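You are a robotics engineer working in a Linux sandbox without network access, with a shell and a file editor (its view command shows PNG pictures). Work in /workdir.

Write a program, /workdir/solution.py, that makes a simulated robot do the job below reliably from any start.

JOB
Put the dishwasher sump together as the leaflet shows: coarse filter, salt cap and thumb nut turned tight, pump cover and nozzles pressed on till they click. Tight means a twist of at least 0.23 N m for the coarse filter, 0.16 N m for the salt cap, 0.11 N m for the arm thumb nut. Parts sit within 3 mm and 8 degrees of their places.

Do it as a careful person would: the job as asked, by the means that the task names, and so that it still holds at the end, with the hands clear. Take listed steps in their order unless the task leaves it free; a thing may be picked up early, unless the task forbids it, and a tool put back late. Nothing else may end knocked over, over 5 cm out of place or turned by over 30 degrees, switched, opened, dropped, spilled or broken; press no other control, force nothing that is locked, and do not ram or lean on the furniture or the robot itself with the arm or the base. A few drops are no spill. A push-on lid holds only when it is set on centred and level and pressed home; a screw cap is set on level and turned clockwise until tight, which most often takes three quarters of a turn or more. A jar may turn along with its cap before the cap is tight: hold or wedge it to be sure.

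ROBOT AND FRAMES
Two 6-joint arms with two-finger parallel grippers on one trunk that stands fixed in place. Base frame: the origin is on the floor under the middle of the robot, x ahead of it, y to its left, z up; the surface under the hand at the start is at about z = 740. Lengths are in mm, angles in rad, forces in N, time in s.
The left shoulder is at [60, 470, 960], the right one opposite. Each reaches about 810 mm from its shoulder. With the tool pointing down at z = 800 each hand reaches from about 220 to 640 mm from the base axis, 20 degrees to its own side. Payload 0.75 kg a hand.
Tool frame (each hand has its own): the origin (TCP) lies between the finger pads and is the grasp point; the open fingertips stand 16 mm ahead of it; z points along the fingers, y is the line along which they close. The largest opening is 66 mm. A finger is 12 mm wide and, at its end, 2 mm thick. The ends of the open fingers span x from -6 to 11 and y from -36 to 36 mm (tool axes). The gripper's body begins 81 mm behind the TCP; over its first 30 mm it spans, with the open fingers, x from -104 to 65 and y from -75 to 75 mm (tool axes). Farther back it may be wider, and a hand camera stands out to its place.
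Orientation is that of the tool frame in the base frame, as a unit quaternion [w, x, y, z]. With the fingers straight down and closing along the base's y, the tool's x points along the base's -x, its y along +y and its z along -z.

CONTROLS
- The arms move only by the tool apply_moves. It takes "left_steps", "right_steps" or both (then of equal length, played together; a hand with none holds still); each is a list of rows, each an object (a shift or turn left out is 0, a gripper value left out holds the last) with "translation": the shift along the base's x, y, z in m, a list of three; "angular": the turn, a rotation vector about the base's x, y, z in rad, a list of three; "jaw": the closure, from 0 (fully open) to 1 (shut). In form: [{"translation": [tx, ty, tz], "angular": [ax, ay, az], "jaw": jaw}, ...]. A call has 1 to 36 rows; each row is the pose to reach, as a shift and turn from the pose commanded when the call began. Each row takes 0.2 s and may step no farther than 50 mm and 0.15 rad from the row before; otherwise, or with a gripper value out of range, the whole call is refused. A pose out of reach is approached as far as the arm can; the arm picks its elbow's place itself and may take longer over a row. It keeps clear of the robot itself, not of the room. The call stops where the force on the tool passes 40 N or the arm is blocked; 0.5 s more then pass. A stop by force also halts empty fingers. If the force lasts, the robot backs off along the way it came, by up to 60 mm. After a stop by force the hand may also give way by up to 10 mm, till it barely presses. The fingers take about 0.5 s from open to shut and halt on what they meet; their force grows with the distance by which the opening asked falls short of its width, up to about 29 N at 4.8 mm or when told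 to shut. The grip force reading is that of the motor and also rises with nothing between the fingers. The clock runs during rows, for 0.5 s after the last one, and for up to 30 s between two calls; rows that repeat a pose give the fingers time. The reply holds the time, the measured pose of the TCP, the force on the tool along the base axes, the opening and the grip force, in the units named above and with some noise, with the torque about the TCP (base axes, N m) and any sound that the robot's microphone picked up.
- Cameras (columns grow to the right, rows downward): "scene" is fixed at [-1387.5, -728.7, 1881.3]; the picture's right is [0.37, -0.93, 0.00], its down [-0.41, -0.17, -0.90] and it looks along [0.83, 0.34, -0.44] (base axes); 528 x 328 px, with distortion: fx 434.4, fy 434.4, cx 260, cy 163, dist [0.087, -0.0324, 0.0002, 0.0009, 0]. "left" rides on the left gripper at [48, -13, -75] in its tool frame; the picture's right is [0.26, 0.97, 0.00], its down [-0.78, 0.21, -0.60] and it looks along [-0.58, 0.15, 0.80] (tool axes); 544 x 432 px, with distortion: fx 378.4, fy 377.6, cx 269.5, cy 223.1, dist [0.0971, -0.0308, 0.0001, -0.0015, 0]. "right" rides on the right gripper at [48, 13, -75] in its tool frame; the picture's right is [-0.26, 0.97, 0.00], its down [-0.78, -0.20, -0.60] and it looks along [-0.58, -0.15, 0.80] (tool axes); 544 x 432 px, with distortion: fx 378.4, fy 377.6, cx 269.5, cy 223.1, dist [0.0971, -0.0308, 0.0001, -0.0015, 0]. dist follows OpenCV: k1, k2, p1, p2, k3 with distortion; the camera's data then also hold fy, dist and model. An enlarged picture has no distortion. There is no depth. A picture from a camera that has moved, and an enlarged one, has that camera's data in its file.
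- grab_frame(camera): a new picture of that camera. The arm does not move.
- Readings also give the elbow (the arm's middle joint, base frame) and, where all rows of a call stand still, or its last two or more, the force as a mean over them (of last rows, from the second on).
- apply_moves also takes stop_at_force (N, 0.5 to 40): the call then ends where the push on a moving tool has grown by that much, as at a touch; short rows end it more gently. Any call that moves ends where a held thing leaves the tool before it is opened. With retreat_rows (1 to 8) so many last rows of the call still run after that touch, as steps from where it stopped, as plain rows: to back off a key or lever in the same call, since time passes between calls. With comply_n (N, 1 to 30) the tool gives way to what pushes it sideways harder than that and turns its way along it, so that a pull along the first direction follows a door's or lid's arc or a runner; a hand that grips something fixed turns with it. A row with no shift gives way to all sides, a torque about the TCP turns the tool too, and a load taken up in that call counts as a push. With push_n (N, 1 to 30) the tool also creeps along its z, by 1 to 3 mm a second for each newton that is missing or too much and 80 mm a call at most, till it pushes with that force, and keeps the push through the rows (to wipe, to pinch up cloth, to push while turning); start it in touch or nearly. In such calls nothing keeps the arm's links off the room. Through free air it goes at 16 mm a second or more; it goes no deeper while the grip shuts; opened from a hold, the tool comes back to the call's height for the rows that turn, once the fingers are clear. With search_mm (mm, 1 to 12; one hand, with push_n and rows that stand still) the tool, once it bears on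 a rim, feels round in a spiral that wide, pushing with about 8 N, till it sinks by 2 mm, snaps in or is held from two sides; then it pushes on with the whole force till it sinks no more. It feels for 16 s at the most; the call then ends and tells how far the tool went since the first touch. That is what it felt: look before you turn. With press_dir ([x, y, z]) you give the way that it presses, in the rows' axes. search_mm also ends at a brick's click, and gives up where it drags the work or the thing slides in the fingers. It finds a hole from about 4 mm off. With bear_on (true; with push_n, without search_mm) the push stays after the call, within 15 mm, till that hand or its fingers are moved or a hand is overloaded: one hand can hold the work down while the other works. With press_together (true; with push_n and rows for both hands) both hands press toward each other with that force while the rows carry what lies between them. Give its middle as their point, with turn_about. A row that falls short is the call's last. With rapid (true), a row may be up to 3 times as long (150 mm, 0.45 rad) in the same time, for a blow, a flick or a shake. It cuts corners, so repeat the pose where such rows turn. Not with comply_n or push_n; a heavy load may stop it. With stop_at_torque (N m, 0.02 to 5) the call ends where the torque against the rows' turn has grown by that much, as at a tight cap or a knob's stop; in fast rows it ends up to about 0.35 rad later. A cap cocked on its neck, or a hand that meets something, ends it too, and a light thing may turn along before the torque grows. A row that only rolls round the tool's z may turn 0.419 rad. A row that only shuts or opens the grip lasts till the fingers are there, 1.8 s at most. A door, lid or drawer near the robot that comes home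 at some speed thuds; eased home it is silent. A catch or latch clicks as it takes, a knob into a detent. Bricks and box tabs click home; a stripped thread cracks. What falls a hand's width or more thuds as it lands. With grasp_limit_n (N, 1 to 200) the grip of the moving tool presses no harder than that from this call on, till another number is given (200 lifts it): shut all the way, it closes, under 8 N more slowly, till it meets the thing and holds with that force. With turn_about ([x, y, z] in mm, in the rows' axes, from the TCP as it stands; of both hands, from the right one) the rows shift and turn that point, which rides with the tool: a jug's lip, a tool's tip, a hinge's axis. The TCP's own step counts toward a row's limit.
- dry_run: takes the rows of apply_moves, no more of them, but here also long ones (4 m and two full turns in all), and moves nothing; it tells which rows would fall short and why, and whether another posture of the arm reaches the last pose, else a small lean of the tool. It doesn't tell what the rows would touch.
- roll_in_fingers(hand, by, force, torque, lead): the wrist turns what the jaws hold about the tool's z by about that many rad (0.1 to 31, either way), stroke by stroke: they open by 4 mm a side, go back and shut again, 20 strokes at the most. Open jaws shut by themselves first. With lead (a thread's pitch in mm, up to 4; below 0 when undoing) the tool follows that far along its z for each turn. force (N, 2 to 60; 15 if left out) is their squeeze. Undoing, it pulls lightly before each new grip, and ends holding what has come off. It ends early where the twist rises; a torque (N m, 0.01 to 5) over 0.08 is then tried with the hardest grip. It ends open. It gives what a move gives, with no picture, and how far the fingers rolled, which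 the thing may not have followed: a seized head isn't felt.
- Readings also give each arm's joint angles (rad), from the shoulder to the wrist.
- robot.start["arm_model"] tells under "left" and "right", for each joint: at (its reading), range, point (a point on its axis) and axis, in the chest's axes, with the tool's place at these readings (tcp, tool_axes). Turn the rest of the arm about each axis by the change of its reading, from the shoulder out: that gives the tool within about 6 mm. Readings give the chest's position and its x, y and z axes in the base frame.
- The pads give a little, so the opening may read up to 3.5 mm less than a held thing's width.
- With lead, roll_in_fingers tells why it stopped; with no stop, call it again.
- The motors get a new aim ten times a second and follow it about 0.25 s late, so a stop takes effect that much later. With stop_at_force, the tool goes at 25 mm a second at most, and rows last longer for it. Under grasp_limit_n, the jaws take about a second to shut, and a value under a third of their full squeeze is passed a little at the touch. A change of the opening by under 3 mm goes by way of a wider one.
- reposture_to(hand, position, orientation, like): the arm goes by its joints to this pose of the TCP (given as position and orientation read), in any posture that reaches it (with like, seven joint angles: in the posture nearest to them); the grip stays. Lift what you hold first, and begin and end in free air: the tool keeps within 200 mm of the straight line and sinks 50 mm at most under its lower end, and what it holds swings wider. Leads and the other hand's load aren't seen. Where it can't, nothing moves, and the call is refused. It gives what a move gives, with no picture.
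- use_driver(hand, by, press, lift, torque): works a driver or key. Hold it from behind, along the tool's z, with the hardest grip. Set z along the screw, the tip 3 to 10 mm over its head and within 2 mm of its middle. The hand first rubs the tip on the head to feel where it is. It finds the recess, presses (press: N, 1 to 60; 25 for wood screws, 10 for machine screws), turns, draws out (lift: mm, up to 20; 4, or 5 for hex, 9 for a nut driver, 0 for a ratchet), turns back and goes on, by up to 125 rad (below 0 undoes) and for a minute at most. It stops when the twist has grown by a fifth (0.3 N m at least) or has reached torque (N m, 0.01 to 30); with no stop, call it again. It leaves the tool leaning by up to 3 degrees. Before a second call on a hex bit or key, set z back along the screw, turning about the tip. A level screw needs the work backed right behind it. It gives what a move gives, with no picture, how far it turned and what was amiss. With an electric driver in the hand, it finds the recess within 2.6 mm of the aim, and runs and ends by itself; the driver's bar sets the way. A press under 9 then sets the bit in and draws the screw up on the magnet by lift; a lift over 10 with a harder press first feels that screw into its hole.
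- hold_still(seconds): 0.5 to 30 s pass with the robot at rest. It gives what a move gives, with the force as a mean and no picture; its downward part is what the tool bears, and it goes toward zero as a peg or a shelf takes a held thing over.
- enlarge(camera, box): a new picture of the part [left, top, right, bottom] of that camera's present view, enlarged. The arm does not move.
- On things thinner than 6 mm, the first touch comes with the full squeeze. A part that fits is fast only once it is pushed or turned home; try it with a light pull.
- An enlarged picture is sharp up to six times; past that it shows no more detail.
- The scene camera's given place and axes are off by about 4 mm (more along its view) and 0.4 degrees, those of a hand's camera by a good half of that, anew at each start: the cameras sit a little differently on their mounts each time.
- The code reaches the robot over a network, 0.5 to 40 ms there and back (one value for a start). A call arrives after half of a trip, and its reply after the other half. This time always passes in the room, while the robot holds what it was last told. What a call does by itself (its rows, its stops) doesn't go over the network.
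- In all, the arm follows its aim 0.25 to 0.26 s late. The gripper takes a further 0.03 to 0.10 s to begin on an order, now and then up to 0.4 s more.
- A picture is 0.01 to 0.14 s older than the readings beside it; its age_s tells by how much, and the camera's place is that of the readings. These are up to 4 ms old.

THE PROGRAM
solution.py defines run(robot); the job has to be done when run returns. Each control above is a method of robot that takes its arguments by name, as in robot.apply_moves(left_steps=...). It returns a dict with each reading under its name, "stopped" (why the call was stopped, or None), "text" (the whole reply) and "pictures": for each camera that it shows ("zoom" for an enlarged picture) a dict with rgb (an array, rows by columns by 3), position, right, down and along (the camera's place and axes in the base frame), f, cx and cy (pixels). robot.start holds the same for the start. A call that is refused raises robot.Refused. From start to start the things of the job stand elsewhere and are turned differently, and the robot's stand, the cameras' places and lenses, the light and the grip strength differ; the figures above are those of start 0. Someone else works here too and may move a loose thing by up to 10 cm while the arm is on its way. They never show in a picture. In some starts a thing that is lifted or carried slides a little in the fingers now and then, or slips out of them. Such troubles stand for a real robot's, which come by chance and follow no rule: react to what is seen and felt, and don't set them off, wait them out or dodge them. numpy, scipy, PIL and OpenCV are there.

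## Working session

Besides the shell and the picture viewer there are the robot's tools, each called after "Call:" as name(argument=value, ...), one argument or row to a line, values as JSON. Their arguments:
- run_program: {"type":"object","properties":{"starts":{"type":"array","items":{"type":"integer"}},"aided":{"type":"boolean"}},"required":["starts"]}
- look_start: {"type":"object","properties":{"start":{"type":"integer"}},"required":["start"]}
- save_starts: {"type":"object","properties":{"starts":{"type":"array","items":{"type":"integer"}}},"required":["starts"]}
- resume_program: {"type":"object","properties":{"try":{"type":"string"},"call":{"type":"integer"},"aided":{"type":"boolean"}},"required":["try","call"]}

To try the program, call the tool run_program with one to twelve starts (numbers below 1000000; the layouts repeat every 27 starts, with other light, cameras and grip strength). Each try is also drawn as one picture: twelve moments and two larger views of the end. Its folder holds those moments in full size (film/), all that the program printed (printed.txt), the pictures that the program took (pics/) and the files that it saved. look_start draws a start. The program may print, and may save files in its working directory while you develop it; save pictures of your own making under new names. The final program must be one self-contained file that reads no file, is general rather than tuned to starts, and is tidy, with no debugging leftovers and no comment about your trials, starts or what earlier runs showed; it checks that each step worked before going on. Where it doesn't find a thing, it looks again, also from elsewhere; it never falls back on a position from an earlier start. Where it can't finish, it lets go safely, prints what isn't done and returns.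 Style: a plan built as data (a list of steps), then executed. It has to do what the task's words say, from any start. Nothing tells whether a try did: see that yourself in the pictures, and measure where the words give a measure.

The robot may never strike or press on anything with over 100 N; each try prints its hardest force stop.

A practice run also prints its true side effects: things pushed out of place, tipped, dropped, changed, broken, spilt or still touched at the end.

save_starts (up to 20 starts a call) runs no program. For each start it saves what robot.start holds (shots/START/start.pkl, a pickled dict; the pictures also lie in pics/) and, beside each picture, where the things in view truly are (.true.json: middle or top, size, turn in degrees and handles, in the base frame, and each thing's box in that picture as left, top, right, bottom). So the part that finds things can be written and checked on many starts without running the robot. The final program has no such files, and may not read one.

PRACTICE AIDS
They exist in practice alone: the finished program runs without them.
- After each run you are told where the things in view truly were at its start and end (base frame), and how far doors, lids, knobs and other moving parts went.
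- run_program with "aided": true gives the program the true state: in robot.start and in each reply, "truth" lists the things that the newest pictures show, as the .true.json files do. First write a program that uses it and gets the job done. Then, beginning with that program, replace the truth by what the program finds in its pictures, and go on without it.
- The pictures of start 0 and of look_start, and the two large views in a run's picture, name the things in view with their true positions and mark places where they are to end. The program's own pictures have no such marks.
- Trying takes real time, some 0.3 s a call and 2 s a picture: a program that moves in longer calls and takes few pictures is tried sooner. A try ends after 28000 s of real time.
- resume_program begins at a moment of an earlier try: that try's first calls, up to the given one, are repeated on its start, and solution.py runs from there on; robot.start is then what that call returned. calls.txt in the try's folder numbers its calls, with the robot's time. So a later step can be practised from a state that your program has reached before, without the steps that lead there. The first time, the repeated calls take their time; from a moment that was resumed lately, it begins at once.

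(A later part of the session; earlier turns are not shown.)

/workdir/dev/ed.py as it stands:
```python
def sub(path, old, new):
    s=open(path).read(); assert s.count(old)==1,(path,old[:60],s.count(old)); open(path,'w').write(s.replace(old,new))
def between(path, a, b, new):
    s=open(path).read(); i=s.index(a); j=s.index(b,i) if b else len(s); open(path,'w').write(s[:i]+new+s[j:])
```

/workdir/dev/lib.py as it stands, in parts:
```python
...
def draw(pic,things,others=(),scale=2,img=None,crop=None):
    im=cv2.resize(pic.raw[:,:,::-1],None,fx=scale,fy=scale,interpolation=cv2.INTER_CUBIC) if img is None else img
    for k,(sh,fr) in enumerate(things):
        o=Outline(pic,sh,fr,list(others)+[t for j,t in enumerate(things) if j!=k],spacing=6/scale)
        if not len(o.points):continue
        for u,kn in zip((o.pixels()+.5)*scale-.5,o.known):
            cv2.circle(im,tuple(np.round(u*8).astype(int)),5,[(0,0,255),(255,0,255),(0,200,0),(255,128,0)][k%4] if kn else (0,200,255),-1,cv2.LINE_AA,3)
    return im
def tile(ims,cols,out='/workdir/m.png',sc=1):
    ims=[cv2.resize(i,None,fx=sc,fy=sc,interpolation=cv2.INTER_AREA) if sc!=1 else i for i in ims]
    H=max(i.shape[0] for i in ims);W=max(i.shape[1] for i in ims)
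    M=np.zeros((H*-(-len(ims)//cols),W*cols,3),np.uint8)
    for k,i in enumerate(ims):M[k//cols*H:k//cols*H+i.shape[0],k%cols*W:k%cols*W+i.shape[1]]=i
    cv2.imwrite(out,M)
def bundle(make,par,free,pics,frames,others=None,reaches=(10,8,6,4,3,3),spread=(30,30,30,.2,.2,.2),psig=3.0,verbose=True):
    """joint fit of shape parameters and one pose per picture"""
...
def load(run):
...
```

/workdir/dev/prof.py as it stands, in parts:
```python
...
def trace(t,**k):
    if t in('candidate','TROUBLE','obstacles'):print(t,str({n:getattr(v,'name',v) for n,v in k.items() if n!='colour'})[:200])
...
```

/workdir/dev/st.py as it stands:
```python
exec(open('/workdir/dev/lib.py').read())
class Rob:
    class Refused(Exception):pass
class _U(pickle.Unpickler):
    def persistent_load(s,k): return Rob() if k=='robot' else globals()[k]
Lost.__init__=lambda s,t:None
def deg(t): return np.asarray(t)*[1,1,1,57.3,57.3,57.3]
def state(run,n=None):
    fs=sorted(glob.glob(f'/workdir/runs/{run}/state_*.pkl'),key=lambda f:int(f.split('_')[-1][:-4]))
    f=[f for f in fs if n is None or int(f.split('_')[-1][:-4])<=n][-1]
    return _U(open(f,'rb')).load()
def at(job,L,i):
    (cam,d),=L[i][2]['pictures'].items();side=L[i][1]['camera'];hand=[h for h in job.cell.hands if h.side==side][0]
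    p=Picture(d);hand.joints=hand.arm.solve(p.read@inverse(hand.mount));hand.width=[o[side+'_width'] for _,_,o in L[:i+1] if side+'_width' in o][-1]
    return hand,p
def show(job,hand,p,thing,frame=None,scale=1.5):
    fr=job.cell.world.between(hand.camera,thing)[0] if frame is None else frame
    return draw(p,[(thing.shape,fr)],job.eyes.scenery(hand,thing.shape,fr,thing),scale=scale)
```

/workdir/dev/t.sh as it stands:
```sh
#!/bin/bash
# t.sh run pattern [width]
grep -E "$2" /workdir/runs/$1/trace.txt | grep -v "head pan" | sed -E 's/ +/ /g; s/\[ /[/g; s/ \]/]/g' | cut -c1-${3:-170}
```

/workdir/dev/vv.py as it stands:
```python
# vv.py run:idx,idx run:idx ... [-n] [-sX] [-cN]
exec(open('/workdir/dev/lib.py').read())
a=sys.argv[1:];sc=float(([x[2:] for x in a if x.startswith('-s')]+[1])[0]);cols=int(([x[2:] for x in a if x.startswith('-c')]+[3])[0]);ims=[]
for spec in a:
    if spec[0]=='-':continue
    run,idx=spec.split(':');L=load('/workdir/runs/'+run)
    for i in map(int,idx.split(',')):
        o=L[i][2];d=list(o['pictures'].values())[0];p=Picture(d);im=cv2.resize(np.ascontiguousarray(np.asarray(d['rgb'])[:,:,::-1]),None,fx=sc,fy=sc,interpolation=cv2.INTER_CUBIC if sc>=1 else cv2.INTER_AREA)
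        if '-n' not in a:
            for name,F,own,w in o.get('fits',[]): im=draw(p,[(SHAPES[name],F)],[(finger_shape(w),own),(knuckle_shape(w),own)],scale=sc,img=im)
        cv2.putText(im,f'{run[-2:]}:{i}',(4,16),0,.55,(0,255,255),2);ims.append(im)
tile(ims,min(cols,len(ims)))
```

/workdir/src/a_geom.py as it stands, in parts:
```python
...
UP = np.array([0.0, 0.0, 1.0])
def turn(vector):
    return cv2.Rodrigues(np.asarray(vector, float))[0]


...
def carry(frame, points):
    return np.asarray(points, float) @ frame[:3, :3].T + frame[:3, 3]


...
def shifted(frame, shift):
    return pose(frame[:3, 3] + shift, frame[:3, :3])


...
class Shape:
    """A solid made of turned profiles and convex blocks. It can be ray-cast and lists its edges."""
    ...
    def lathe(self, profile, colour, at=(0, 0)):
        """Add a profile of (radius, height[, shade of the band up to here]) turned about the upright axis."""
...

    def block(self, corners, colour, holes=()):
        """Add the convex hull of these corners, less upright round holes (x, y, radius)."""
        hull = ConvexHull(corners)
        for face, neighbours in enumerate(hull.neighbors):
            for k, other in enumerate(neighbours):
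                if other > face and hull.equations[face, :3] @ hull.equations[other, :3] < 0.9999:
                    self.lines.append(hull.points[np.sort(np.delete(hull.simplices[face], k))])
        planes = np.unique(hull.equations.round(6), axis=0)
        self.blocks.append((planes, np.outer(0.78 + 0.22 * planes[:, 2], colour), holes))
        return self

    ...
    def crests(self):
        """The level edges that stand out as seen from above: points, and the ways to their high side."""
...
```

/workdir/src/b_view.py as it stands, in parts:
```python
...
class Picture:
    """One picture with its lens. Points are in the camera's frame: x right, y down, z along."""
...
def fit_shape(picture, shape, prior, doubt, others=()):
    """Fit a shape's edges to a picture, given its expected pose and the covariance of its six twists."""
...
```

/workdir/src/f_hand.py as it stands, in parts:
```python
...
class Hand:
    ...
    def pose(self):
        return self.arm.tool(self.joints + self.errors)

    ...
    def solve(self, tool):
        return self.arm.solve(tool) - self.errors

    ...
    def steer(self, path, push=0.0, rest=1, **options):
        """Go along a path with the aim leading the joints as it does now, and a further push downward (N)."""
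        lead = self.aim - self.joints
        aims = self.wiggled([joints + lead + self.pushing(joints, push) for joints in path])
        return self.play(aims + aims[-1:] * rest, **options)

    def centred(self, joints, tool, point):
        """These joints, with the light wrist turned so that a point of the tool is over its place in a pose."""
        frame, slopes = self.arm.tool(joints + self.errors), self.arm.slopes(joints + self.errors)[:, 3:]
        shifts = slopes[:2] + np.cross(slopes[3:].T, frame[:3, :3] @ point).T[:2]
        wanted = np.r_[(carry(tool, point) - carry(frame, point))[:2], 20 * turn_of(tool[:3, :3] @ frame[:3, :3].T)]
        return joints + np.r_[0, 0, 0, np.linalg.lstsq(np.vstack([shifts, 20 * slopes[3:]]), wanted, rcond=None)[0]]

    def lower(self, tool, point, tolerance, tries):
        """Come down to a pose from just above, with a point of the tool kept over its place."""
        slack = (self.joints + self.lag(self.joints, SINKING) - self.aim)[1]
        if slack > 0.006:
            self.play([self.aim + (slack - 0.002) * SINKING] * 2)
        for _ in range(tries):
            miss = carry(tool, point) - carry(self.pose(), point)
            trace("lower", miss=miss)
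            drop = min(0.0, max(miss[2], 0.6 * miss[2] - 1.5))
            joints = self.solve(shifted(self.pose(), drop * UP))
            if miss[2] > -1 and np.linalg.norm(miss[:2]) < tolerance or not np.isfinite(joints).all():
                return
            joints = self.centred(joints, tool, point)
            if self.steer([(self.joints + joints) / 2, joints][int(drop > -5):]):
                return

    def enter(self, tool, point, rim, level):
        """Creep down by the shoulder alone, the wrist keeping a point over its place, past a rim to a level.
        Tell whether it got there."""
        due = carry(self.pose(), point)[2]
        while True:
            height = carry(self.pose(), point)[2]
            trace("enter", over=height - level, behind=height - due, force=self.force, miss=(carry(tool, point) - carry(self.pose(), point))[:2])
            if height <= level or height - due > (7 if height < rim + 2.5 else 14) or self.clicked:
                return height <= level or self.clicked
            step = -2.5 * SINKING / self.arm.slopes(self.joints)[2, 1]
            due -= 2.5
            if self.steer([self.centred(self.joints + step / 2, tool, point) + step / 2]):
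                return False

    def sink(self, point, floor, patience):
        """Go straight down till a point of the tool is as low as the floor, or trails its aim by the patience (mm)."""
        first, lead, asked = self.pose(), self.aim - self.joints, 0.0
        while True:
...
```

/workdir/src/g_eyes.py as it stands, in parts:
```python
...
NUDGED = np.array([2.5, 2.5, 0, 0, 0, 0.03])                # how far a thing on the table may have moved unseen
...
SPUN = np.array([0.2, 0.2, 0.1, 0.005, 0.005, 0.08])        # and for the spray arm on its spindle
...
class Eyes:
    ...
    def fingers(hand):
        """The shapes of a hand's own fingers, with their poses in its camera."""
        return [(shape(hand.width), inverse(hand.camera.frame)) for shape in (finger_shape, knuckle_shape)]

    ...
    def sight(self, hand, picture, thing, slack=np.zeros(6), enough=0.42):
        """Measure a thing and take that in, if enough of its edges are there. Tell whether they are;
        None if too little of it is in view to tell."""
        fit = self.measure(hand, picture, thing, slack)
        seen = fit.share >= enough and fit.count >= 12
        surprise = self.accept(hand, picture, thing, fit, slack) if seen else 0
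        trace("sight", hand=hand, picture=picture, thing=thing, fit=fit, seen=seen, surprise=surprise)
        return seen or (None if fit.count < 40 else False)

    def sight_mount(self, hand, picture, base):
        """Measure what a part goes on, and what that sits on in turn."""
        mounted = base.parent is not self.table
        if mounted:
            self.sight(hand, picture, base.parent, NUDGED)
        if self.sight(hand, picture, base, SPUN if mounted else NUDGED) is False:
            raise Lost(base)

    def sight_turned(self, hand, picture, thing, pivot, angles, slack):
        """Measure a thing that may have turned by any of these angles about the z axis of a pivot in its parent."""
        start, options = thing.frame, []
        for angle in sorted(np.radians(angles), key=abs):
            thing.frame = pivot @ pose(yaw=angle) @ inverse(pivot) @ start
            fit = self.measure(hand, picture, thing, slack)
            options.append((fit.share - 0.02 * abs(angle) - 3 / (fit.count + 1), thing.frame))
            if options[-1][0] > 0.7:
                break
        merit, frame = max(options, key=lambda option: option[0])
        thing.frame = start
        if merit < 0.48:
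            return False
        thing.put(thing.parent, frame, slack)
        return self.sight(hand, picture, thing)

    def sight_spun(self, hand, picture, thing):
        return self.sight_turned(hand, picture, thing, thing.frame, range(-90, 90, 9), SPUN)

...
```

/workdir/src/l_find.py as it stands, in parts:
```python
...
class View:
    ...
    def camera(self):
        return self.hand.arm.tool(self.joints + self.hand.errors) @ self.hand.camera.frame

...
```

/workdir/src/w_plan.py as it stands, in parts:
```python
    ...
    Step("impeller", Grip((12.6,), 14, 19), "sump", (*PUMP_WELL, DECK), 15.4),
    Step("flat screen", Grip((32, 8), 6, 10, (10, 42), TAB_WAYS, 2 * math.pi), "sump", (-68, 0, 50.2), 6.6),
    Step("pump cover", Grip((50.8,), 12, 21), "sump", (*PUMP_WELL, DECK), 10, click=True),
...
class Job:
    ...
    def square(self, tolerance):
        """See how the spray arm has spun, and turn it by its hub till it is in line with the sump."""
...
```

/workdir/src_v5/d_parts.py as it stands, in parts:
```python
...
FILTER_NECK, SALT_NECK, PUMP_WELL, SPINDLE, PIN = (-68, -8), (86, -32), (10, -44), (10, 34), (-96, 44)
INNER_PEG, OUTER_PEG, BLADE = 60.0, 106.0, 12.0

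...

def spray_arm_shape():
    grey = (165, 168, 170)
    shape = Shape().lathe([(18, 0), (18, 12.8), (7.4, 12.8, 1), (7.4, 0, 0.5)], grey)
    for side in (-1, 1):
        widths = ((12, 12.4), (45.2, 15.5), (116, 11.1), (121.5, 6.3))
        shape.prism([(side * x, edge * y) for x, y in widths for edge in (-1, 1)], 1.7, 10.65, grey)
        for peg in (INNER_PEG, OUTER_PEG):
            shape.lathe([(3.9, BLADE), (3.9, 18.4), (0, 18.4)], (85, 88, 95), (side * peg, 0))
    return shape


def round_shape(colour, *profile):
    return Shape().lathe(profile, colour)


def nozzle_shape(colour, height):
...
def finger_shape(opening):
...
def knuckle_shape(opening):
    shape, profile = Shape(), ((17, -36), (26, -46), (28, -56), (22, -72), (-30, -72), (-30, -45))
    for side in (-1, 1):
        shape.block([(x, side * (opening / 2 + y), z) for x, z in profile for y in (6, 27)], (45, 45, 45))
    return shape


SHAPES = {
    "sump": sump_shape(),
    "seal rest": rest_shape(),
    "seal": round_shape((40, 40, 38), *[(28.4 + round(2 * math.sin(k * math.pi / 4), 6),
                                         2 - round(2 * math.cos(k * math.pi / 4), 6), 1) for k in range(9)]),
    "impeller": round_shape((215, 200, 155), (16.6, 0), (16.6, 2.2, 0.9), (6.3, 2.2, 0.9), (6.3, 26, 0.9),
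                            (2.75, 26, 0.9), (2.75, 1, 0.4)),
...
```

```bash
cd /workdir && dev/t.sh 034_start119 "^\[(17[0-9]|18[0-9]|19[0-9])\]" 140 | grep -v truth | head -40; dev/t.sh 032_start13 "TROUBLE|pump cov" 130 | head -8
```

```text
[170] sink over 2.78 behind 6.28 force [-8.5 8.3 12.3] aside [0.51 -0.15]
[171] sink over 2.63 behind 9.63 force [-6. 5.8 16.3] aside [0.65 -0.18]
[171] entered thing impeller entered True entry 15.40 clicked False off [0.25 -0.19 1.63 -0.99 -0.58 0.09]
[175] travel left 843.34 miss [-0.99 0.96 -0.89]
[176] sight left sump True 0.68 582 f 378 sur 0 [524.54 76.69 0. 0.18 0.03 -94.47]
[177] seated thing impeller free 0.83 off [-0.5 0.88 2.2 0.6 0.19 -0.] home 0.84 felt True
[177] KEEP flat screen
[177] route flat screen left merit -4.47 tilt,way,yaw [12. 69.95 0.] None
[178] travel left 855.08 miss [-0.29 0.81 0.64]
[179] sight left flat screen True 0.90 376 f 430 sur 10 [551.68 304.73 0.16 0.06 -0.03 -94.68]
[180] travel left 784.36 miss [1.1 -0.22 0.41]
[181] sight left flat screen True 0.74 337 f 378 sur 48 [550.7 305.9 0.15 0.09 -0.03 -95.63]
[181] lower miss [-2.32 0.89 -21.45]
[182] lower miss [-0.34 0.17 -6.71]
[183] lower miss [-0.45 0.08 -2.07]
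[184] lower miss [0.51 -0.09 1.35]
[185] shut hand left thing flat screen width 33.50 expected 32.80 miss [0.51 -0.09 1.35]
[186] STOPPED stopped in row 6 (left hand): the held thing left the tool; the commanded pose is now the measured one
[187] TROUBLE what the flat screen is not where it was
[191] travel left 814.11 miss [0.24 -0.59 0.37]
[193] travel left 1029.68 miss [0.21 0.32 0.84]
[195] travel left 1030.49 miss [0.15 1.66 0.69]
[197] travel left 1118.33 miss [-0.04 0.84 -0.61]
[199] travel left 1031.05 miss [-0.11 0.23 0.03]
[77] candidate thing pump cover at [576. 320. 740.] score 0.68 share 0.46 colour [314.48 307.44 295.08] gap 0.71
[77] sight left pump cover True 0.46 544 f 1090 sur 0 [574.88 321.91 1. -0. -0.01 -0.01]
[236] KEEP pump cover
[236] route pump cover left merit -10.85 tilt,way,yaw [24. 100. -50.] None
[239] sight left pump cover False 0.35 489 f 636 sur 0 [575.27 321.69 1.01 -0.01 -0.01 -0.01]
[239] TROUBLE what the pump cover is not where it was
[255] candidate thing pump cover at [576. 324. 740.] score 0.84 share 0.47 colour [258.24 252.87 241.41] gap 0.16
[255] sight left pump cover True 0.47 503 f 629 sur 0 [576.07 322.37 0.99 0.01 -0.01 -0.]
```

```bash
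cd /workdir && python3 - <<'E'
import glob,re,collections
S=collections.defaultdict(list)
for f in sorted(glob.glob('runs/03[24]*/trace.txt')):
    T=open(f).read().split('\n')
    for k,l in enumerate(T):
        m=re.search(r'entered thing (.*) entered (\w+) entry .* clicked (\w+) off \[\s*(\S+)\s+(\S+)\s+(\S+)',l)
        if m:
            P=[]
            for x in T[k+1:k+9]:
                if 'press clicked' not in x:break
                P.append(x)
            if m[1] in('pump cover','blue nozzle','orange nozzle'):
                if m[3]=='True':S[m[1]].append('0')
                elif P and 'True' in P[-1]:S[m[1]].append(f"{len(P)}:{float(P[0].split()[-1])-float(P[-1].split()[-1]):.0f}")
            elif m[2]=='True': S[m[1]].append(f'{float(m[6]):.1f}')
            else:S[m[1]].append('x')
for k,v in S.items():print(k,' '.join(v))
E
```

```text
seal 1.3 3.0 3.0 0.6 1.3 2.6 2.7 2.1 1.8 1.8 0.1 1.6 5.0 4.9 4.8 4.6 1.1 3.0 2.2 3.1 1.9
impeller -0.3 2.0 x x 0.2 0.8 0.1 1.8 x 1.6 1.8 2.8 3.0 2.7 3.6 6.3 1.2 -0.3 x x -0.3 1.7 2.3 2.9 3.1 x x x x 1.9 1.6 x 0.5 x 3.1 3.0 x x 3.5 0.5
flat screen -0.7 -1.2 0.3 -1.8 -2.2 -1.4 -1.1 -1.1 -0.1 -0.9 -1.4 -1.0 -1.4 -1.2 0.2 -0.7 -1.6 -0.8 -0.7
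pump cover 0 0 0 0 0 0 0 0 0 0 0 0 0 0 0 0
fine filter 0.2 -1.6 0.3 -0.0 0.8 -0.3 0.3 -0.0 -0.6 0.0 -0.4 2.6 2.9 2.8 2.5 -0.5 -0.6 -0.4 -0.5
salt cap -0.2 -0.4 -0.2 0.1 -0.2 -0.2 0.2 -0.7 -0.1 -0.6 0.0 -0.2 -0.1 -0.2 0.4 -0.2
bearing ring -1.7 -0.2 -0.2 -0.9 -0.4 -0.4 -0.1 -0.8 -0.9 -0.3 -0.7 -0.2 -0.1 -0.8 -0.2
coarse filter 0.0 0.9 x x 0.3 1.0 0.2 1.0 0.9 0.3 0.6 1.1 1.0 0.5 1.2 0.7
spray arm -0.4 0.0 -0.2 -0.1 -0.0 0.0 -0.2 -0.5 -0.2 -0.1 0.4 -0.1 0.3 0.2
thumb nut 0.3 0.3 1.2 0.3 0.2 0.6 0.0 0.5 1.1 0.7 0.8 0.1 0.2
blue nozzle 1:0 1:0 2:3 1:0 0 1:0 1:0 0 0 1:0 1:0 0 1:0 1:0 0 1:0 1:0 0 0 2:2 1:0 1:0 1:0 1:0 0 0 1:0
orange nozzle 0 2:2 0 1:0 2:3 2:3 2:3 3:3 1:0 0 1:0 1:0 2:4 2:2 1:0 2:3 1:0 3:5 2:3 2:1 2:3 2:3
```

```bash
cd /workdir && python3 - <<'E'
import glob,re,pickle,collections
S=collections.defaultdict(list)
for d in sorted(glob.glob('runs/034*')):
    L=pickle.load(open(d+'/log.pkl','rb'));T=open(d+'/trace.txt').read().split('\n')
    for l in T:
        m=re.search(r'^\[(\d+)\] seated thing (.*) free (\S+) off \[\s*(\S+)\s+(\S+)\s+(\S+)',l)
        if m:
            i=int(m[1]);z=[t['foot_top_z'] for j in (i,i-1) for t in L[j][2].get('truth',[]) if m[2] in t['name'] and 'rest' not in t['name']]
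            S[m[2]].append(f"{float(m[6]):.1f}/{z[0][0]-740:.0f}" if z else m[6][:4])
for k,v in S.items():print(k,' '.join(v[:14]))
E
dev/t.sh 034_start118 "enter |sink|entered" 120 | sed -n 1,22p
```

```text
seal -0.4/46 0.1/46 -0.3/46 0.1/46 -0.2/46 -0.3/46 -0.3/46 0.2/46 -0.2/46 -0.3/46 -0.2/46 -0.4/46
impeller 0.4/46 2.0/46 1.7/46 -2.0/46 1.9/46 1.6/46 0.1/46 2.2/46 1.6/46 2.2/46 2.0/46
flat screen 0.8/50 -0.9/50 -3.9/50 -7.2/50 2.2/50 -0.1/50 5.4/50 1.0/50 -7.6/50 1.7/50 -1.1/50
pump cover 0.2/46 0.7/46 0.4/46 0.8/46 0.4/46 0.7/46 0.9/46 0.9/46 0.8/46 0.9/46 0.4/46
fine filter 0.5/10 0.9/10 0.8/10 0.7/10 0.7/10 0.1/10 0.3/10 0.2/10 0.4/10 0.6/10 0.5/10
salt cap -0.1/48 0.5/48 0.3/48 0.2/48 -0.3/48 0.7/48 0.3/48 0.4/48 0.2/48 0.8/48 0.9/48
bearing ring 0.1/84 0.3/84 0.6/84 0.0/84 0.2/84 0.0/84 0.7/84 -0.4/84 0.5/84 1.0/84 0.3/84
coarse filter 1.1/23 -0.2/23 -0.0/23 0.8/23 0.5/23 0.6/23 0.5/23 -0.1/23 -0.5/23 0.3/23 0.3/23
spray arm -0.3/93 -0.2/93 -0.8/93 0.1/93 0.6/93 -0.5/93 0.2/93 0.6/93 -0.4/93 0.7/93 0.6/93
thumb nut 0.0/107 4.4/107 1.5/107 1.5/107 1.3/107 -0.2/107 0.4/107 -0.2/107 -0.3/107 0.1/107 0.2/107
blue nozzle 1.1/105 -0.1/105 0.3/0 0.4/105 0.1/105 0.2/105 1.0/105 0.4/105 1.1/105 -0.1/105 1.3/105 -0.1/105 0.3/0 0.6/106
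orange nozzle 0.7/105 -0.5/105 1.1/0 -0.2/105 0.0/105 0.6/105 -0.5/105 1.2/105 0.1/105 0.2/105 0.6/105 0.7/105 1.9/105 0.4/105
[107] enter over 4.44 behind 0.00 force [0.2 0.1 2.6] miss [0.54 -0.77]
[108] enter over 2.44 behind 0.50 force [2.2 1.9 3.] miss [0.09 0.96]
[109] enter over -0.33 behind 0.23 force [-1.3 -1. 4.6] miss [0.8 1.41]
[129] enter over 8.01 behind 0.00 force [-3.8 -2.2 3.2] miss [0.69 0.]
[130] enter over 5.57 behind 0.06 force [-6.6 -5.9 1.7] miss [0.11 -0.16]
[131] enter over 3.17 behind 0.16 force [-3.1 -2.3 2.3] miss [0.6 -0.23]
[132] enter over 1.26 behind 0.75 force [-3.8 -2.9 2.6] miss [0.12 0.71]
[133] enter over -0.28 behind 1.70 force [1.2 0.6 3.2] miss [-0.63 -0.16]
[133] sink over 7.72 behind 0.00 force [1.2 0.6 3.2] aside [0. 0.]
[134] sink over 6.32 behind 6.32 force [-4.8 -3.2 11.4] aside [-0.08 0.41]
[135] sink over 6.04 behind 9.54 force [-7.9 -4.6 17.3] aside [0.22 0.61]
[135] entered thing seal entered True entry 10.50 clicked False off [0.69 0.92 5.03 0.38 -0.37 0.17]
[144] enter over 6.38 behind 0.00 force [-6.1 -5. 0.9] miss [1.27 1.51]
[145] enter over 5.15 behind 1.27 force [-2.5 -2.5 2.3] miss [-0.25 0.44]
[146] enter over 2.39 behind 1.01 force [-7.4 -5.1 1.4] miss [0.53 0.6]
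[147] enter over 1.56 behind 2.67 force [2.3 2.1 3.4] miss [-0.06 -0.75]
[148] enter over -1.74 behind 1.88 force [-1.7 -1.2 1.3] miss [0.43 0.2]
[148] sink over 6.26 behind 0.00 force [-1.7 -1.2 1.3] aside [0. 0.]
[149] sink over 6.18 behind 6.18 force [-3.3 -3.9 10.4] aside [1.23 0.54]
[150] sink over 5.91 behind 9.41 force [-4.9 -3.4 20.3] aside [1.49 0.67]
[150] entered thing seal entered True entry 10.50 clicked False off [0.96 0.67 4.91 0.22 -0.37 -0.26]
[157] enter over 8.84 behind 0.00 force [3.5 2.5 3.2] miss [-0.02 0.32]
```

```bash
cd /workdir && for s in 109 110 119 121; do dev/t.sh 034_start$s "sight .* impeller|seated thing imp" 90 | tail -n +2 | head -5; done; python3 dev/vv.py $(for s in 109 119; do echo 034_start$s:$(dev/t.sh 034_start$s "sight .* impeller" | sed -n '2p;4p;5p' | sed -E 's/^\[([0-9]+)\].*/\1/' | paste -sd,); done) -s1 -c3
```

```text
[131] sight right impeller True 0.80 209 f 894 sur 15 [475.28 -229.17 0.54 -0. -0. -0.]
[133] sight right impeller True 0.81 211 f 819 sur 14 [475.63 -229.38 0.55 -0. -0. -0.]
[138] sight right impeller True 0.84 217 f 863 sur 5 [2.48 -0.14 31.15 46.3 -173.5 -0.44]
[141] sight right impeller True 0.71 235 f 873 sur 44 [4.31 0.16 28.53 46.37 -173.77 -2.17
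[155] sight right impeller True 0.76 227 f 845 sur 3 [4.16 0.31 28.27 -46.24 173.32 1.21]
[98] sight left impeller True 0.81 204 f 1084 sur 1 [640.75 36.98 0.05 -0. -0. -0.01]
[100] sight left impeller True 0.89 119 f 741 sur 7 [640.76 36.94 0.05 0. 0. -0.01]
[108] sight left impeller True 0.78 283 f 844 sur 1 [19.22 0.41 30.95 -47.96 -131.3 19.73]
[110] sight left impeller True 0.63 282 f 851 sur 2 [19.13 0.46 31.32 -47.93 -131.25 19.77
[147] sight right impeller True 0.86 224 f 898 sur 0 [367.98 -148.59 -0. 0. -0.01 -19.9]
[129] sight right impeller True 0.84 210 f 895 sur 8 [426.78 -90.71 0.01 0. -0. -0.]
[131] sight right impeller True 0.87 200 f 818 sur 1 [426.8 -90.72 0.02 0. -0. -0.]
[136] sight right impeller True 0.77 217 f 862 sur 3 [2.33 0.1 29.98 -75.33 162.25 -0.71]
[138] sight right impeller True 0.76 223 f 866 sur 0 [2.27 0.11 29.98 -75.28 162.16 -0.87]
[149] sight left impeller True 0.77 209 f 891 sur 0 [369.52 -2.01 0. -0. -0. 9.72]
[135] sight left impeller True 0.73 245 f 902 sur 25 [436.21 -20.96 0.69 0. -0. -0.]
[137] sight left impeller True 0.74 235 f 768 sur 12 [436.68 -21.18 0.69 -0. -0. -0.]
[143] sight left impeller True 0.69 267 f 835 sur 5 [12.43 0.3 28.53 -65.45 -142.06 15.82]
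[146] sight left impeller True 0.60 285 f 845 sur 46 [12.71 -0.05 26.84 -65.1 -141.18 16.0
[158] sight left impeller True 0.57 286 f 831 sur 4 [13.06 -0.13 26.66 -64.73 -140.16 16.3
```

View /workdir/m.png

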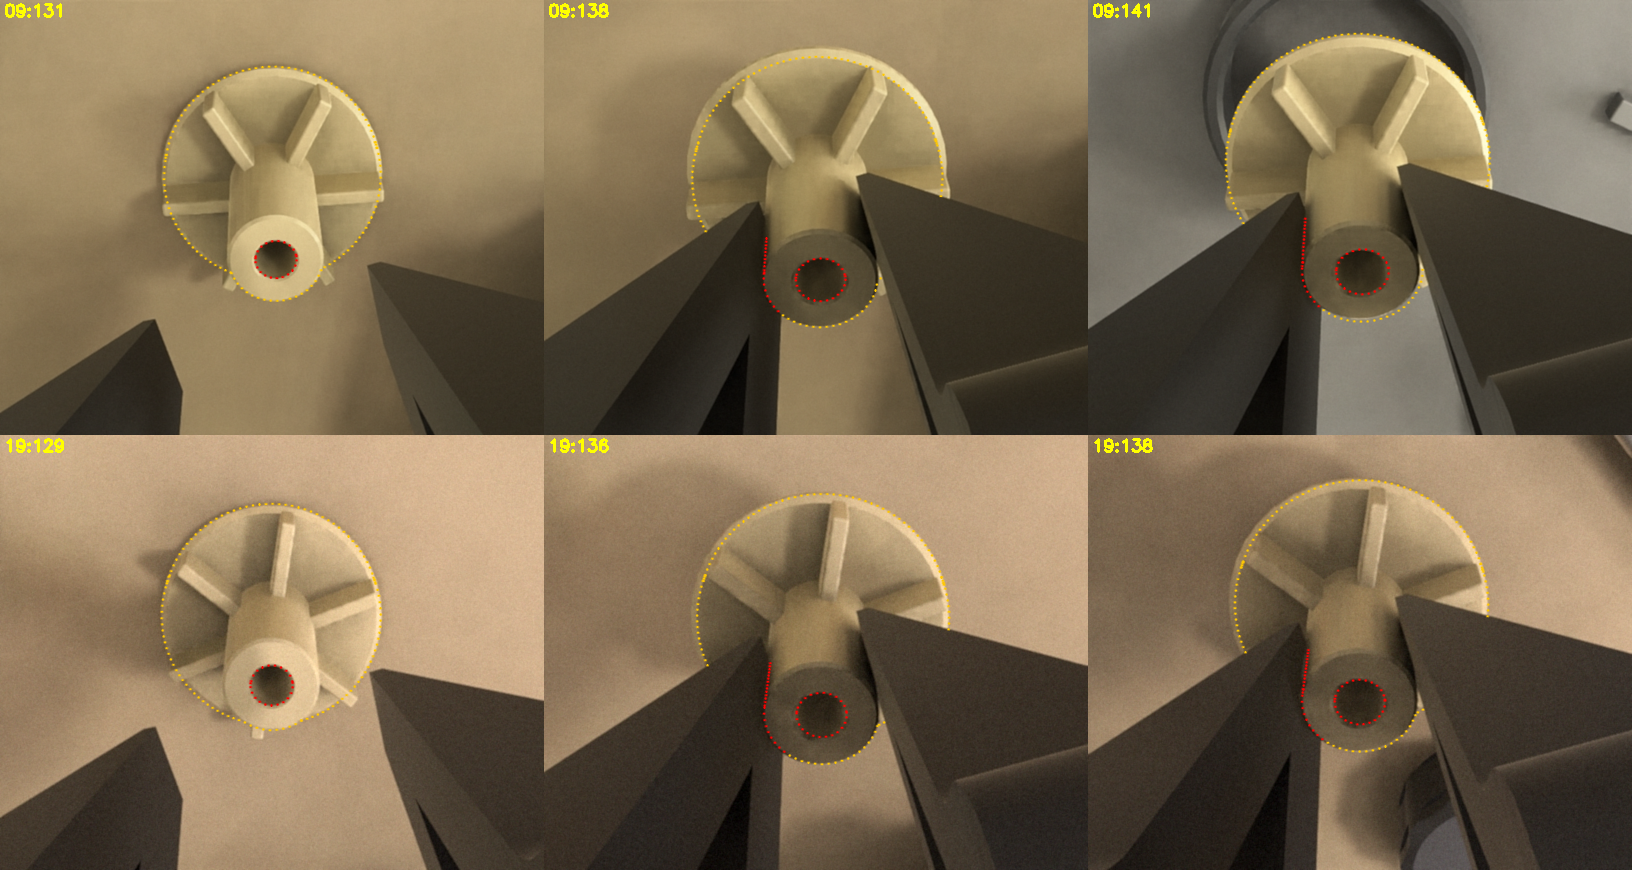

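```bash
cd /workdir && cat > /tmp/imp.py <<'E'
exec(open('/workdir/dev/lib.py').read())
def gather(name,runs,minf=600):
    P=[]
    for d in runs:
        L=load(d)
        for i,(n,k,o) in enumerate(L):
            for nm,F,own,w in o.get('fits',[]):
                if nm==name:
                    p=Picture(list(o['pictures'].values())[0])
                    if p.focal[0]>minf: P.append((p,F,[(finger_shape(w),own),(knuckle_shape(w),own)],d[-3:]+':%d'%i))
        tr=[t for t in L[0][2].get('truth',[]) if name.split()[-1] in t['name']]
    print([t['size'] for t in tr]);return P
P=gather('impeller',sorted(glob.glob('/workdir/runs/034*')))
pickle.dump([(p.__dict__,F,o,t) for p,F,o,t in P],open('/tmp/imp.pkl','wb'));print(len(P))
def make(R=16.6,h=1.6,c=.8,rs=6.3,cs=.6,rh=2.75,H=26):
    return round_shape((215,200,155),(R,0),(R,h,.8),(R-c,h+c,1.0),(rs,h+c,.8),(rs,H-cs,.8),(rs-cs,H,.85),(rh,H,.85),(rh,1,.4))
Q=P[::3]
par,fr=bundle(make,dict(R=16.6,h=1.6,c=.8,rs=6.3,cs=.6,rh=2.75,H=26),['R','h','c','rh','H'],[q[0] for q in Q],[q[1] for q in Q],[q[2] for q in Q],reaches=(8,6,4,3,3),spread=(3,3,3,.05,.05,.05),psig=.5)
tile([draw(q[0],[(make(**par),F)],q[2],scale=1) for q,F in list(zip(Q,fr))[:36:6]],3)
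E
python3 /tmp/imp.py
```

```text
[[34.0, 32.0, 26.0]]
112
share [0.75 0.62 0.8  0.72 0.47 0.83 0.72 0.65 0.74 0.79 0.78 0.78 0.73 0.8  0.81 0.78 0.71 0.77 0.74 0.84 0.84 0.77 0.8  0.79 0.77 0.73 0.75 0.75 0.68 0.74 0.85 0.87 0.75 0.75 0.31 0.8  0.82 0.77]
R=16.37(0.01), h=0.63(0.01), c=0.84(0.00), rh=2.75(0.01), H=24.12(0.03)
```

View /workdir/m.png

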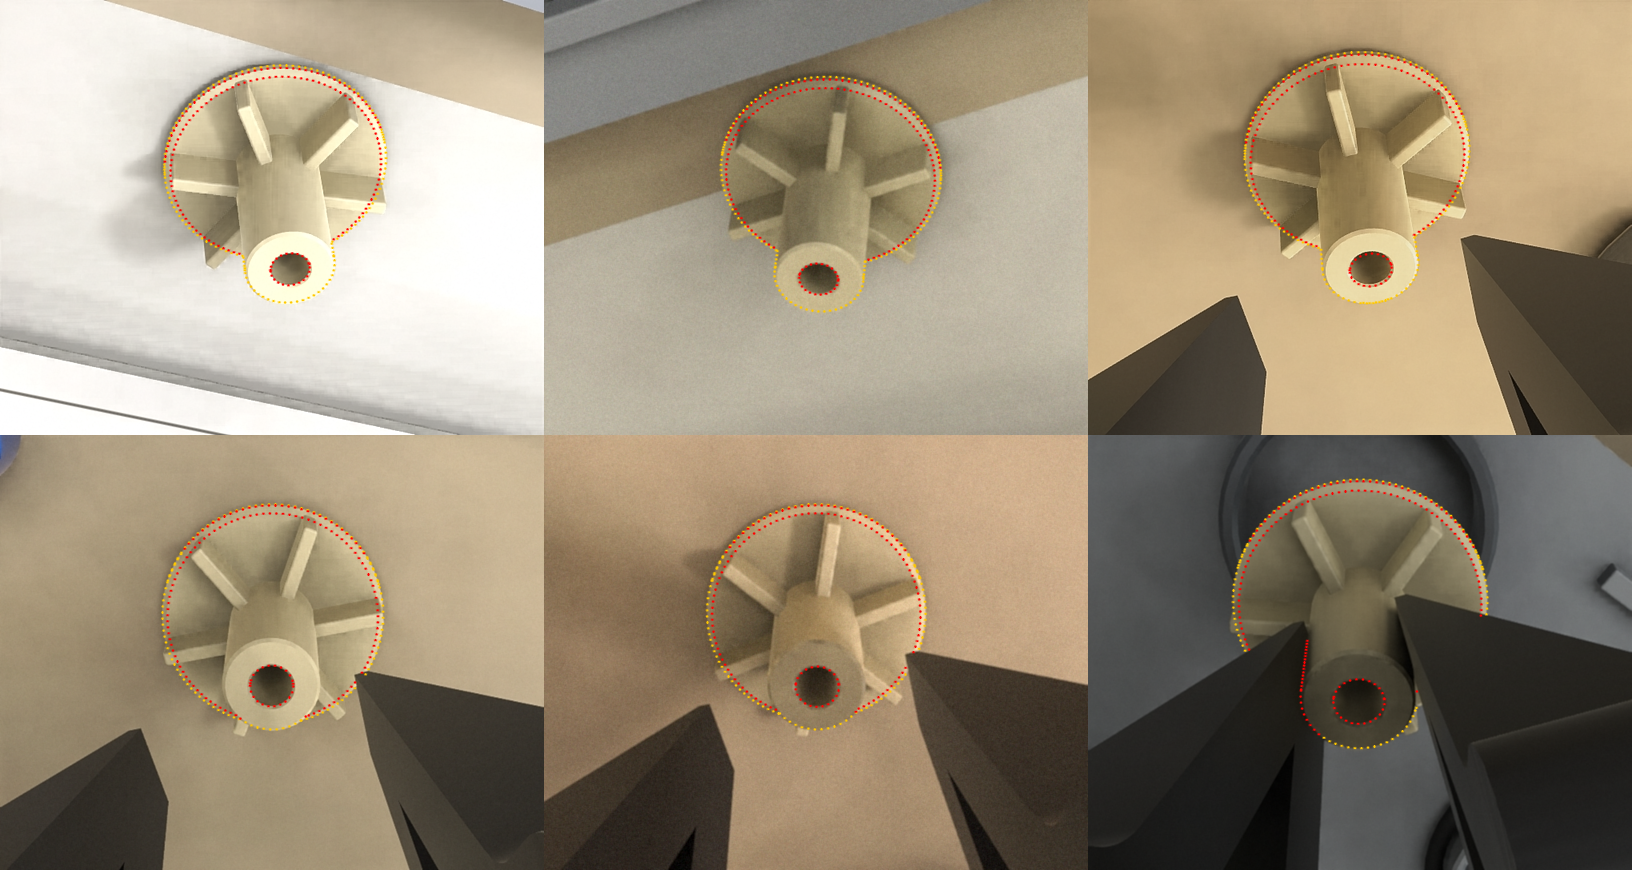

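```bash
cd /workdir && cat > /tmp/imp2.py <<'E'
exec(open('/workdir/dev/st.py').read())
import re
def make(s):
    R,rs,rh,c,cs=16.37*s,6.3*s,2.75*s,.84,.6;h=26-23.5*s
    return round_shape((215,200,155),(R,0),(R,h,.8),(R-c,h+c,1.0),(rs,h+c,.8),(rs,26-cs,.8),(rs-cs,26,.85),(rh,26,.85),(rh,1,.4))
Z=[]
for d in sorted(glob.glob('/workdir/runs/034*')):
    T=open(d+'/trace.txt').read();n=int(re.search(r'\[(\d+)\] KEEP impeller',T)[1]);job,k=state(d.split('/')[-1],n);L=load(d)
    i=next(i for i in range(n,len(L)) if any(f[0]=='impeller' for f in L[i][2].get('fits',[])))
    hand,p=at(job,L,i);F=[f[1] for f in L[i][2]['fits'] if f[0]=='impeller'][0];row=[]
    for sh in (SHAPES['impeller'],make(1),make(1.02)):
        fit=fit_shape(p,sh,F,np.diag(np.square([3,3,3,.003,.003,.003])),job.eyes.fingers(hand));row+=[(hand.camera.pose()@fit.frame)[2,3]-740,fit.share]
    print(d[-3:],np.array(row),re.findall(r'shut hand \w+ thing impeller width (\S+)',T)[:1]);Z.append(row)
print(np.median(Z,0))
E
python3 /tmp/imp2.py
```

```text
108 [1.28 0.79 4.21 0.79 2.1  0.78] ['11.40']
109 [0.34 0.78 3.54 0.82 1.47 0.81] ['11.90']
110 [-0.12  0.86  3.43  0.74  1.5   0.77] ['11.80']
111 [-0.71  0.74  2.3   0.71  0.4   0.75] ['11.50']
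112 [-0.72  0.83  3.26  0.73  1.44  0.79] ['11.50']
114 [0.15 0.01 1.05 0.01 0.47 0.01] ['12.00']
118 [ 0.49  0.05 -0.57  0.03 -1.08  0.02] ['11.80']
119 [2.5  0.83 4.55 0.75 2.36 0.73] ['11.50']
121 [-1.08  0.72  2.79  0.69  1.13  0.77] ['11.90']
123 [2.68 0.88 5.   0.68 2.75 0.65] ['11.50']
128 [-2.33  0.77  6.    0.7   2.68  0.76] []
133 [-0.33  0.83  4.09  0.84  1.94  0.81] ['11.70']
[0.02 0.79 3.48 0.72 1.48 0.76]
```

```bash
cd /workdir && cp -r src src_v6 && cat > /tmp/e1.py <<'E'
exec(open('/workdir/dev/ed.py').read())
G,D,F,Y,K,W,I,R=('src/'+n for n in ('a_geom.py','d_parts.py','f_hand.py','g_eyes.py','k_skills.py','w_plan.py','i_work.py','j_route.py'))
sub(G,'''    def block(self, corners, colour, holes=()):
        """Add the convex hull of these corners, less upright round holes (x, y, radius)."""''','''    def block(self, corners, colour, holes=(), shading=0.22):
        """Add the convex hull of these corners, less upright round holes (x, y, radius)."""''')
sub(G,'np.outer(0.78 + 0.22 * planes[:, 2], colour)','np.outer(1 - shading + shading * planes[:, 2], colour)')
sub(D,'60.0, 106.0, 12.0','60.0, 106.0, 12.5')
between(D,'def spray_arm_shape','def round_shape','''def spray_arm_shape():
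    grey, chamfer = (198, 196, 193), 1.8
    shape = Shape().lathe([(18.7, 0), (18.7, 11.8, 0.85), (17.9, 12.6, 0.95), (7.4, 12.6, 0.95), (7.4, 0, 0.5)], grey)
    outline = np.array([(12, 12.4), (45.1, 15.5), (116.5, 10.8), (121.5, 5.5)])
    inset = outline - chamfer * np.array([(0, 1), (0, 1), (0.5, 1), (1, 0.5)])
    layers = ((0, inset), (chamfer, outline), (BLADE - chamfer, outline), (BLADE, inset))
    for side in (-1, 1):
        corners = [(side * x, edge * y, z) for z, layer in layers for x, y in layer for edge in (-1, 1)]
        shape.block(corners, np.multiply(grey, 0.95), shading=0)
        for peg in (INNER_PEG, OUTER_PEG):
            shape.lathe([(3.95, BLADE), (3.95, 18.2, 1), (3.15, 19, 1), (0, 19, 1)], (80, 82, 88), (side * peg, 0))
    return shape


''')
between(D,'    "impeller": round','    "flat screen"','''    "impeller": round_shape((215, 200, 155), (17, 0), (17, 1.7, 0.8), (16.1, 2.55, 1), (6.5, 2.55, 0.8), (6.5, 25.4, 0.8),
                            (5.9, 26, 0.85), (2.85, 26, 0.85), (2.85, 1, 0.4)),
''')
# lower: stop when blocked
between(F,'        for _ in range(tries):\n            miss = carry(tool, point)','    def enter','''        due = carry(self.pose(), point)[2]
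        for _ in range(tries):
            miss = carry(tool, point) - carry(self.pose(), point)
            trace("lower", miss=miss)
            drop = min(0.0, max(miss[2], 0.6 * miss[2] - 1.5))
            joints = self.solve(shifted(self.pose(), drop * UP))
            arrived, blocked = miss[2] > -1 and np.linalg.norm(miss[:2]) < tolerance, carry(self.pose(), point)[2] > due + 11
            if arrived or blocked or not np.isfinite(joints).all():
                return
            joints, due = self.centred(joints, tool, point), due + drop
            if self.steer([(self.joints + joints) / 2, joints][int(drop > -5):]):
                return

''')
# eyes
between(Y,'    def sight_mount','    def sight_turned','''    def sight_mount(self, hand, picture, base):
        """Measure what a part goes on, and what that sits on in turn. Tell whether it is seen."""
        if base.parent is self.table:
            return self.sight(hand, picture, base, NUDGED)
        self.sight(hand, picture, base.parent, NUDGED)
        return self.sight(hand, picture, base, SPUN, 0.6) or self.sight_spun(hand, picture, base)

''')
sub(Y,'return seen or (None if fit.count < 40 else False)','return seen or (None if fit.count < max(40, 0.8 * thing.shape.radius) else False)')
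E
python3 /tmp/e1.py && python3 - <<'E'
exec(open('/workdir/dev/lib.py').read())
for n in ('spray arm','impeller','sump'):s=SHAPES[n];print(n,len(s.crests[0]),np.unique(s.crests[0][:,2].round(1)),s.radius,len(s.lines))
E
for s in 109 110 121 118; do dev/t.sh 034_start$s "sight .* sump (False|None)" 100 | awk '{printf "%s%s/%s ",$1,$6,$7}' | cut -c1-700; echo; done
```

```text
spray arm 500 [10.7 10.8 10.9 11.  11.8 12.6 18.2] 121.77480240181053 116
impeller 121 [ 1.7 25.4 26. ] 21.453796266689647 0
sump 1431 [ 46.   50.2  55.8  56.5  56.8  61.4  61.7  84.  116.3] 143.49992383053623 144
[699]0.00/0 [997]0.37/54 [1010]0.32/100 [1045]0.36/77 [1316]0.70/10 [1331]0.00/0 [1345]0.00/0 

[620]0.00/0 [637]0.00/0 [654]0.00/0 [670]0.00/0 [686]0.00/0 [702]0.00/0 [719]0.00/0 [736]0.00/0 [754]0.00/0 [771]0.00/0 [790]0.00/0 [807]0.00/0 [824]0.00/0 [840]0.00/0 [855]0.00/0 [872]0.00/0 [890]0.00/0 [908]0.00/0 [924]0.00/0 [938]0.00/0 [948]0.38/24 [1026]0.00/0 [1040]0.00/0 [1043]0.00/0 [1064]0.40/52 [1164]0.00/0 

[644]0.00/0 [659]0.00/0 [673]0.00/0 [688]0.00/0 [702]0.00/0 [715]0.00/0 [730]0.00/0 [748]0.00/0 [764]0.00/0 [779]0.00/0 [793]0.00/0 [809]0.00/0 [825]0.00/0 [840]0.00/0 [854]0.00/0 [869]0.00/0 [883]0.00/0 [897]0.00/0 [911]0.00/0 [927]0.00/0 [941]0.00/0 [956]0.00/0 [971]0.00/0 [987]0.00/0 [1001]0.00/0 [1013]0.00/0 [1024]0.00/0 [1026]0.11/19 [1029]0.36/122 [1032]0.21/197 [1067]0.00/0 [1137]0.00/0 [1155]0.41/98 
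```

```bash
cd /workdir && for s in runs/034*; do s=${s#runs/}; dev/t.sh $s "prospect|drag|fetch" 125 | sed "s/^/${s: -3} /"; done
```

```text
108 [97] prospect now -56.29 best (np.float64(56.286895703933396), array([-13.5 , 23.3826859, 0.]))
108 [105] drag miss [2.66 7.7 -0.] F [14.7 -17.3 -6.] lag [0.8 -2.81 0.31 0.35 0.28 0.71]
108 [106] drag miss [3.55 5.3 -0.] F [12.1 -17.5 -5.5] lag [1.27 -2.77 0.22 0.45 0.37 0.6]
108 [111] fetch impeller right merit -39.72 tilt,way,yaw [57. 50. -60.] [385. 30.]
109 [96] prospect now 0.00 best None
110 [96] prospect now -14.24 best None
110 [96] fetch impeller left merit -43.85 tilt,way,yaw [42. -40. -20.] [370. -150.]
111 [96] prospect now -0.81 best None
112 [100] prospect now 0.00 best None
114 [95] prospect now 0.00 best None
118 [93] prospect now 0.00 best None
118 [93] fetch orange nozzle right merit -20.05 tilt,way,yaw [27. 0. 50.] [370. -60.]
119 [97] prospect now 0.00 best None
121 [104] prospect now -1.01 best None
123 [94] prospect now -99.83 best (np.float64(99.83085734787184), array([-3.70000000e+01, 4.53119316e-15, 0.00000000e+00]))
123 [101] drag miss [-12.97 7.78 -0.] F [15.7 7.1 -6.6] lag [1.47 -2.93 0.3 0.71 0.53 -1.08]
123 [102] drag miss [-4.71 7.04 -0.] F [14.3 0.4 -6.7] lag [1.99 -2.8 0.06 0.88 0.11 -1.14]
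123 [103] drag miss [3.49 1.16 -0.] F [3.7 -5.5 -7.8] lag [1.62 -2.48 -0.48 0.89 -0.1 -1.41]
128 [96] prospect now -136.77 best (np.float64(119.18051960233886), array([-32.04293994, 18.5 , 0.]))
128 [103] drag miss [-15.77 18.82 -0.] F [16.9 1.9 -4.7] lag [2.16 -3.08 0.13 0.73 -0.05 -1.12]
128 [104] drag miss [-6.45 10.83 -0.] F [16.6 -1. -3.5] lag [2.78 -2.76 -0.47 0.99 0.05 -1.65]
128 [105] drag miss [7.96 -4.22 -0.] F [1.5 -8.9 -4.9] lag [1.89 -2.42 -0.8 0.53 -0.69 -1.57]
133 [102] prospect now -100.83 best (np.float64(100.83455155850896), array([-27.71281292, 16. , 0.]))
133 [110] drag miss [-6.61 -2.34 -0.] F [12.9 -12.6 -6.] lag [-0.76 -3.16 0.25 0.03 0.33 -1.02]
133 [111] drag miss [-4.74 -3.31 -0.] F [16.9 -13.8 -7.4] lag [-1.03 -3.16 0.28 -0.6 0.24 -0.55]
133 [116] fetch blue nozzle left merit -55.89 tilt,way,yaw [57. -60. 60.] [370. -30.]
133 [139] fetch orange nozzle right merit -49.24 tilt,way,yaw [51. 60. -120.] [370. -90.]
133 [142] fetch orange nozzle right merit -47.51 tilt,way,yaw [51. 60. -30.] [355. 135.]
```

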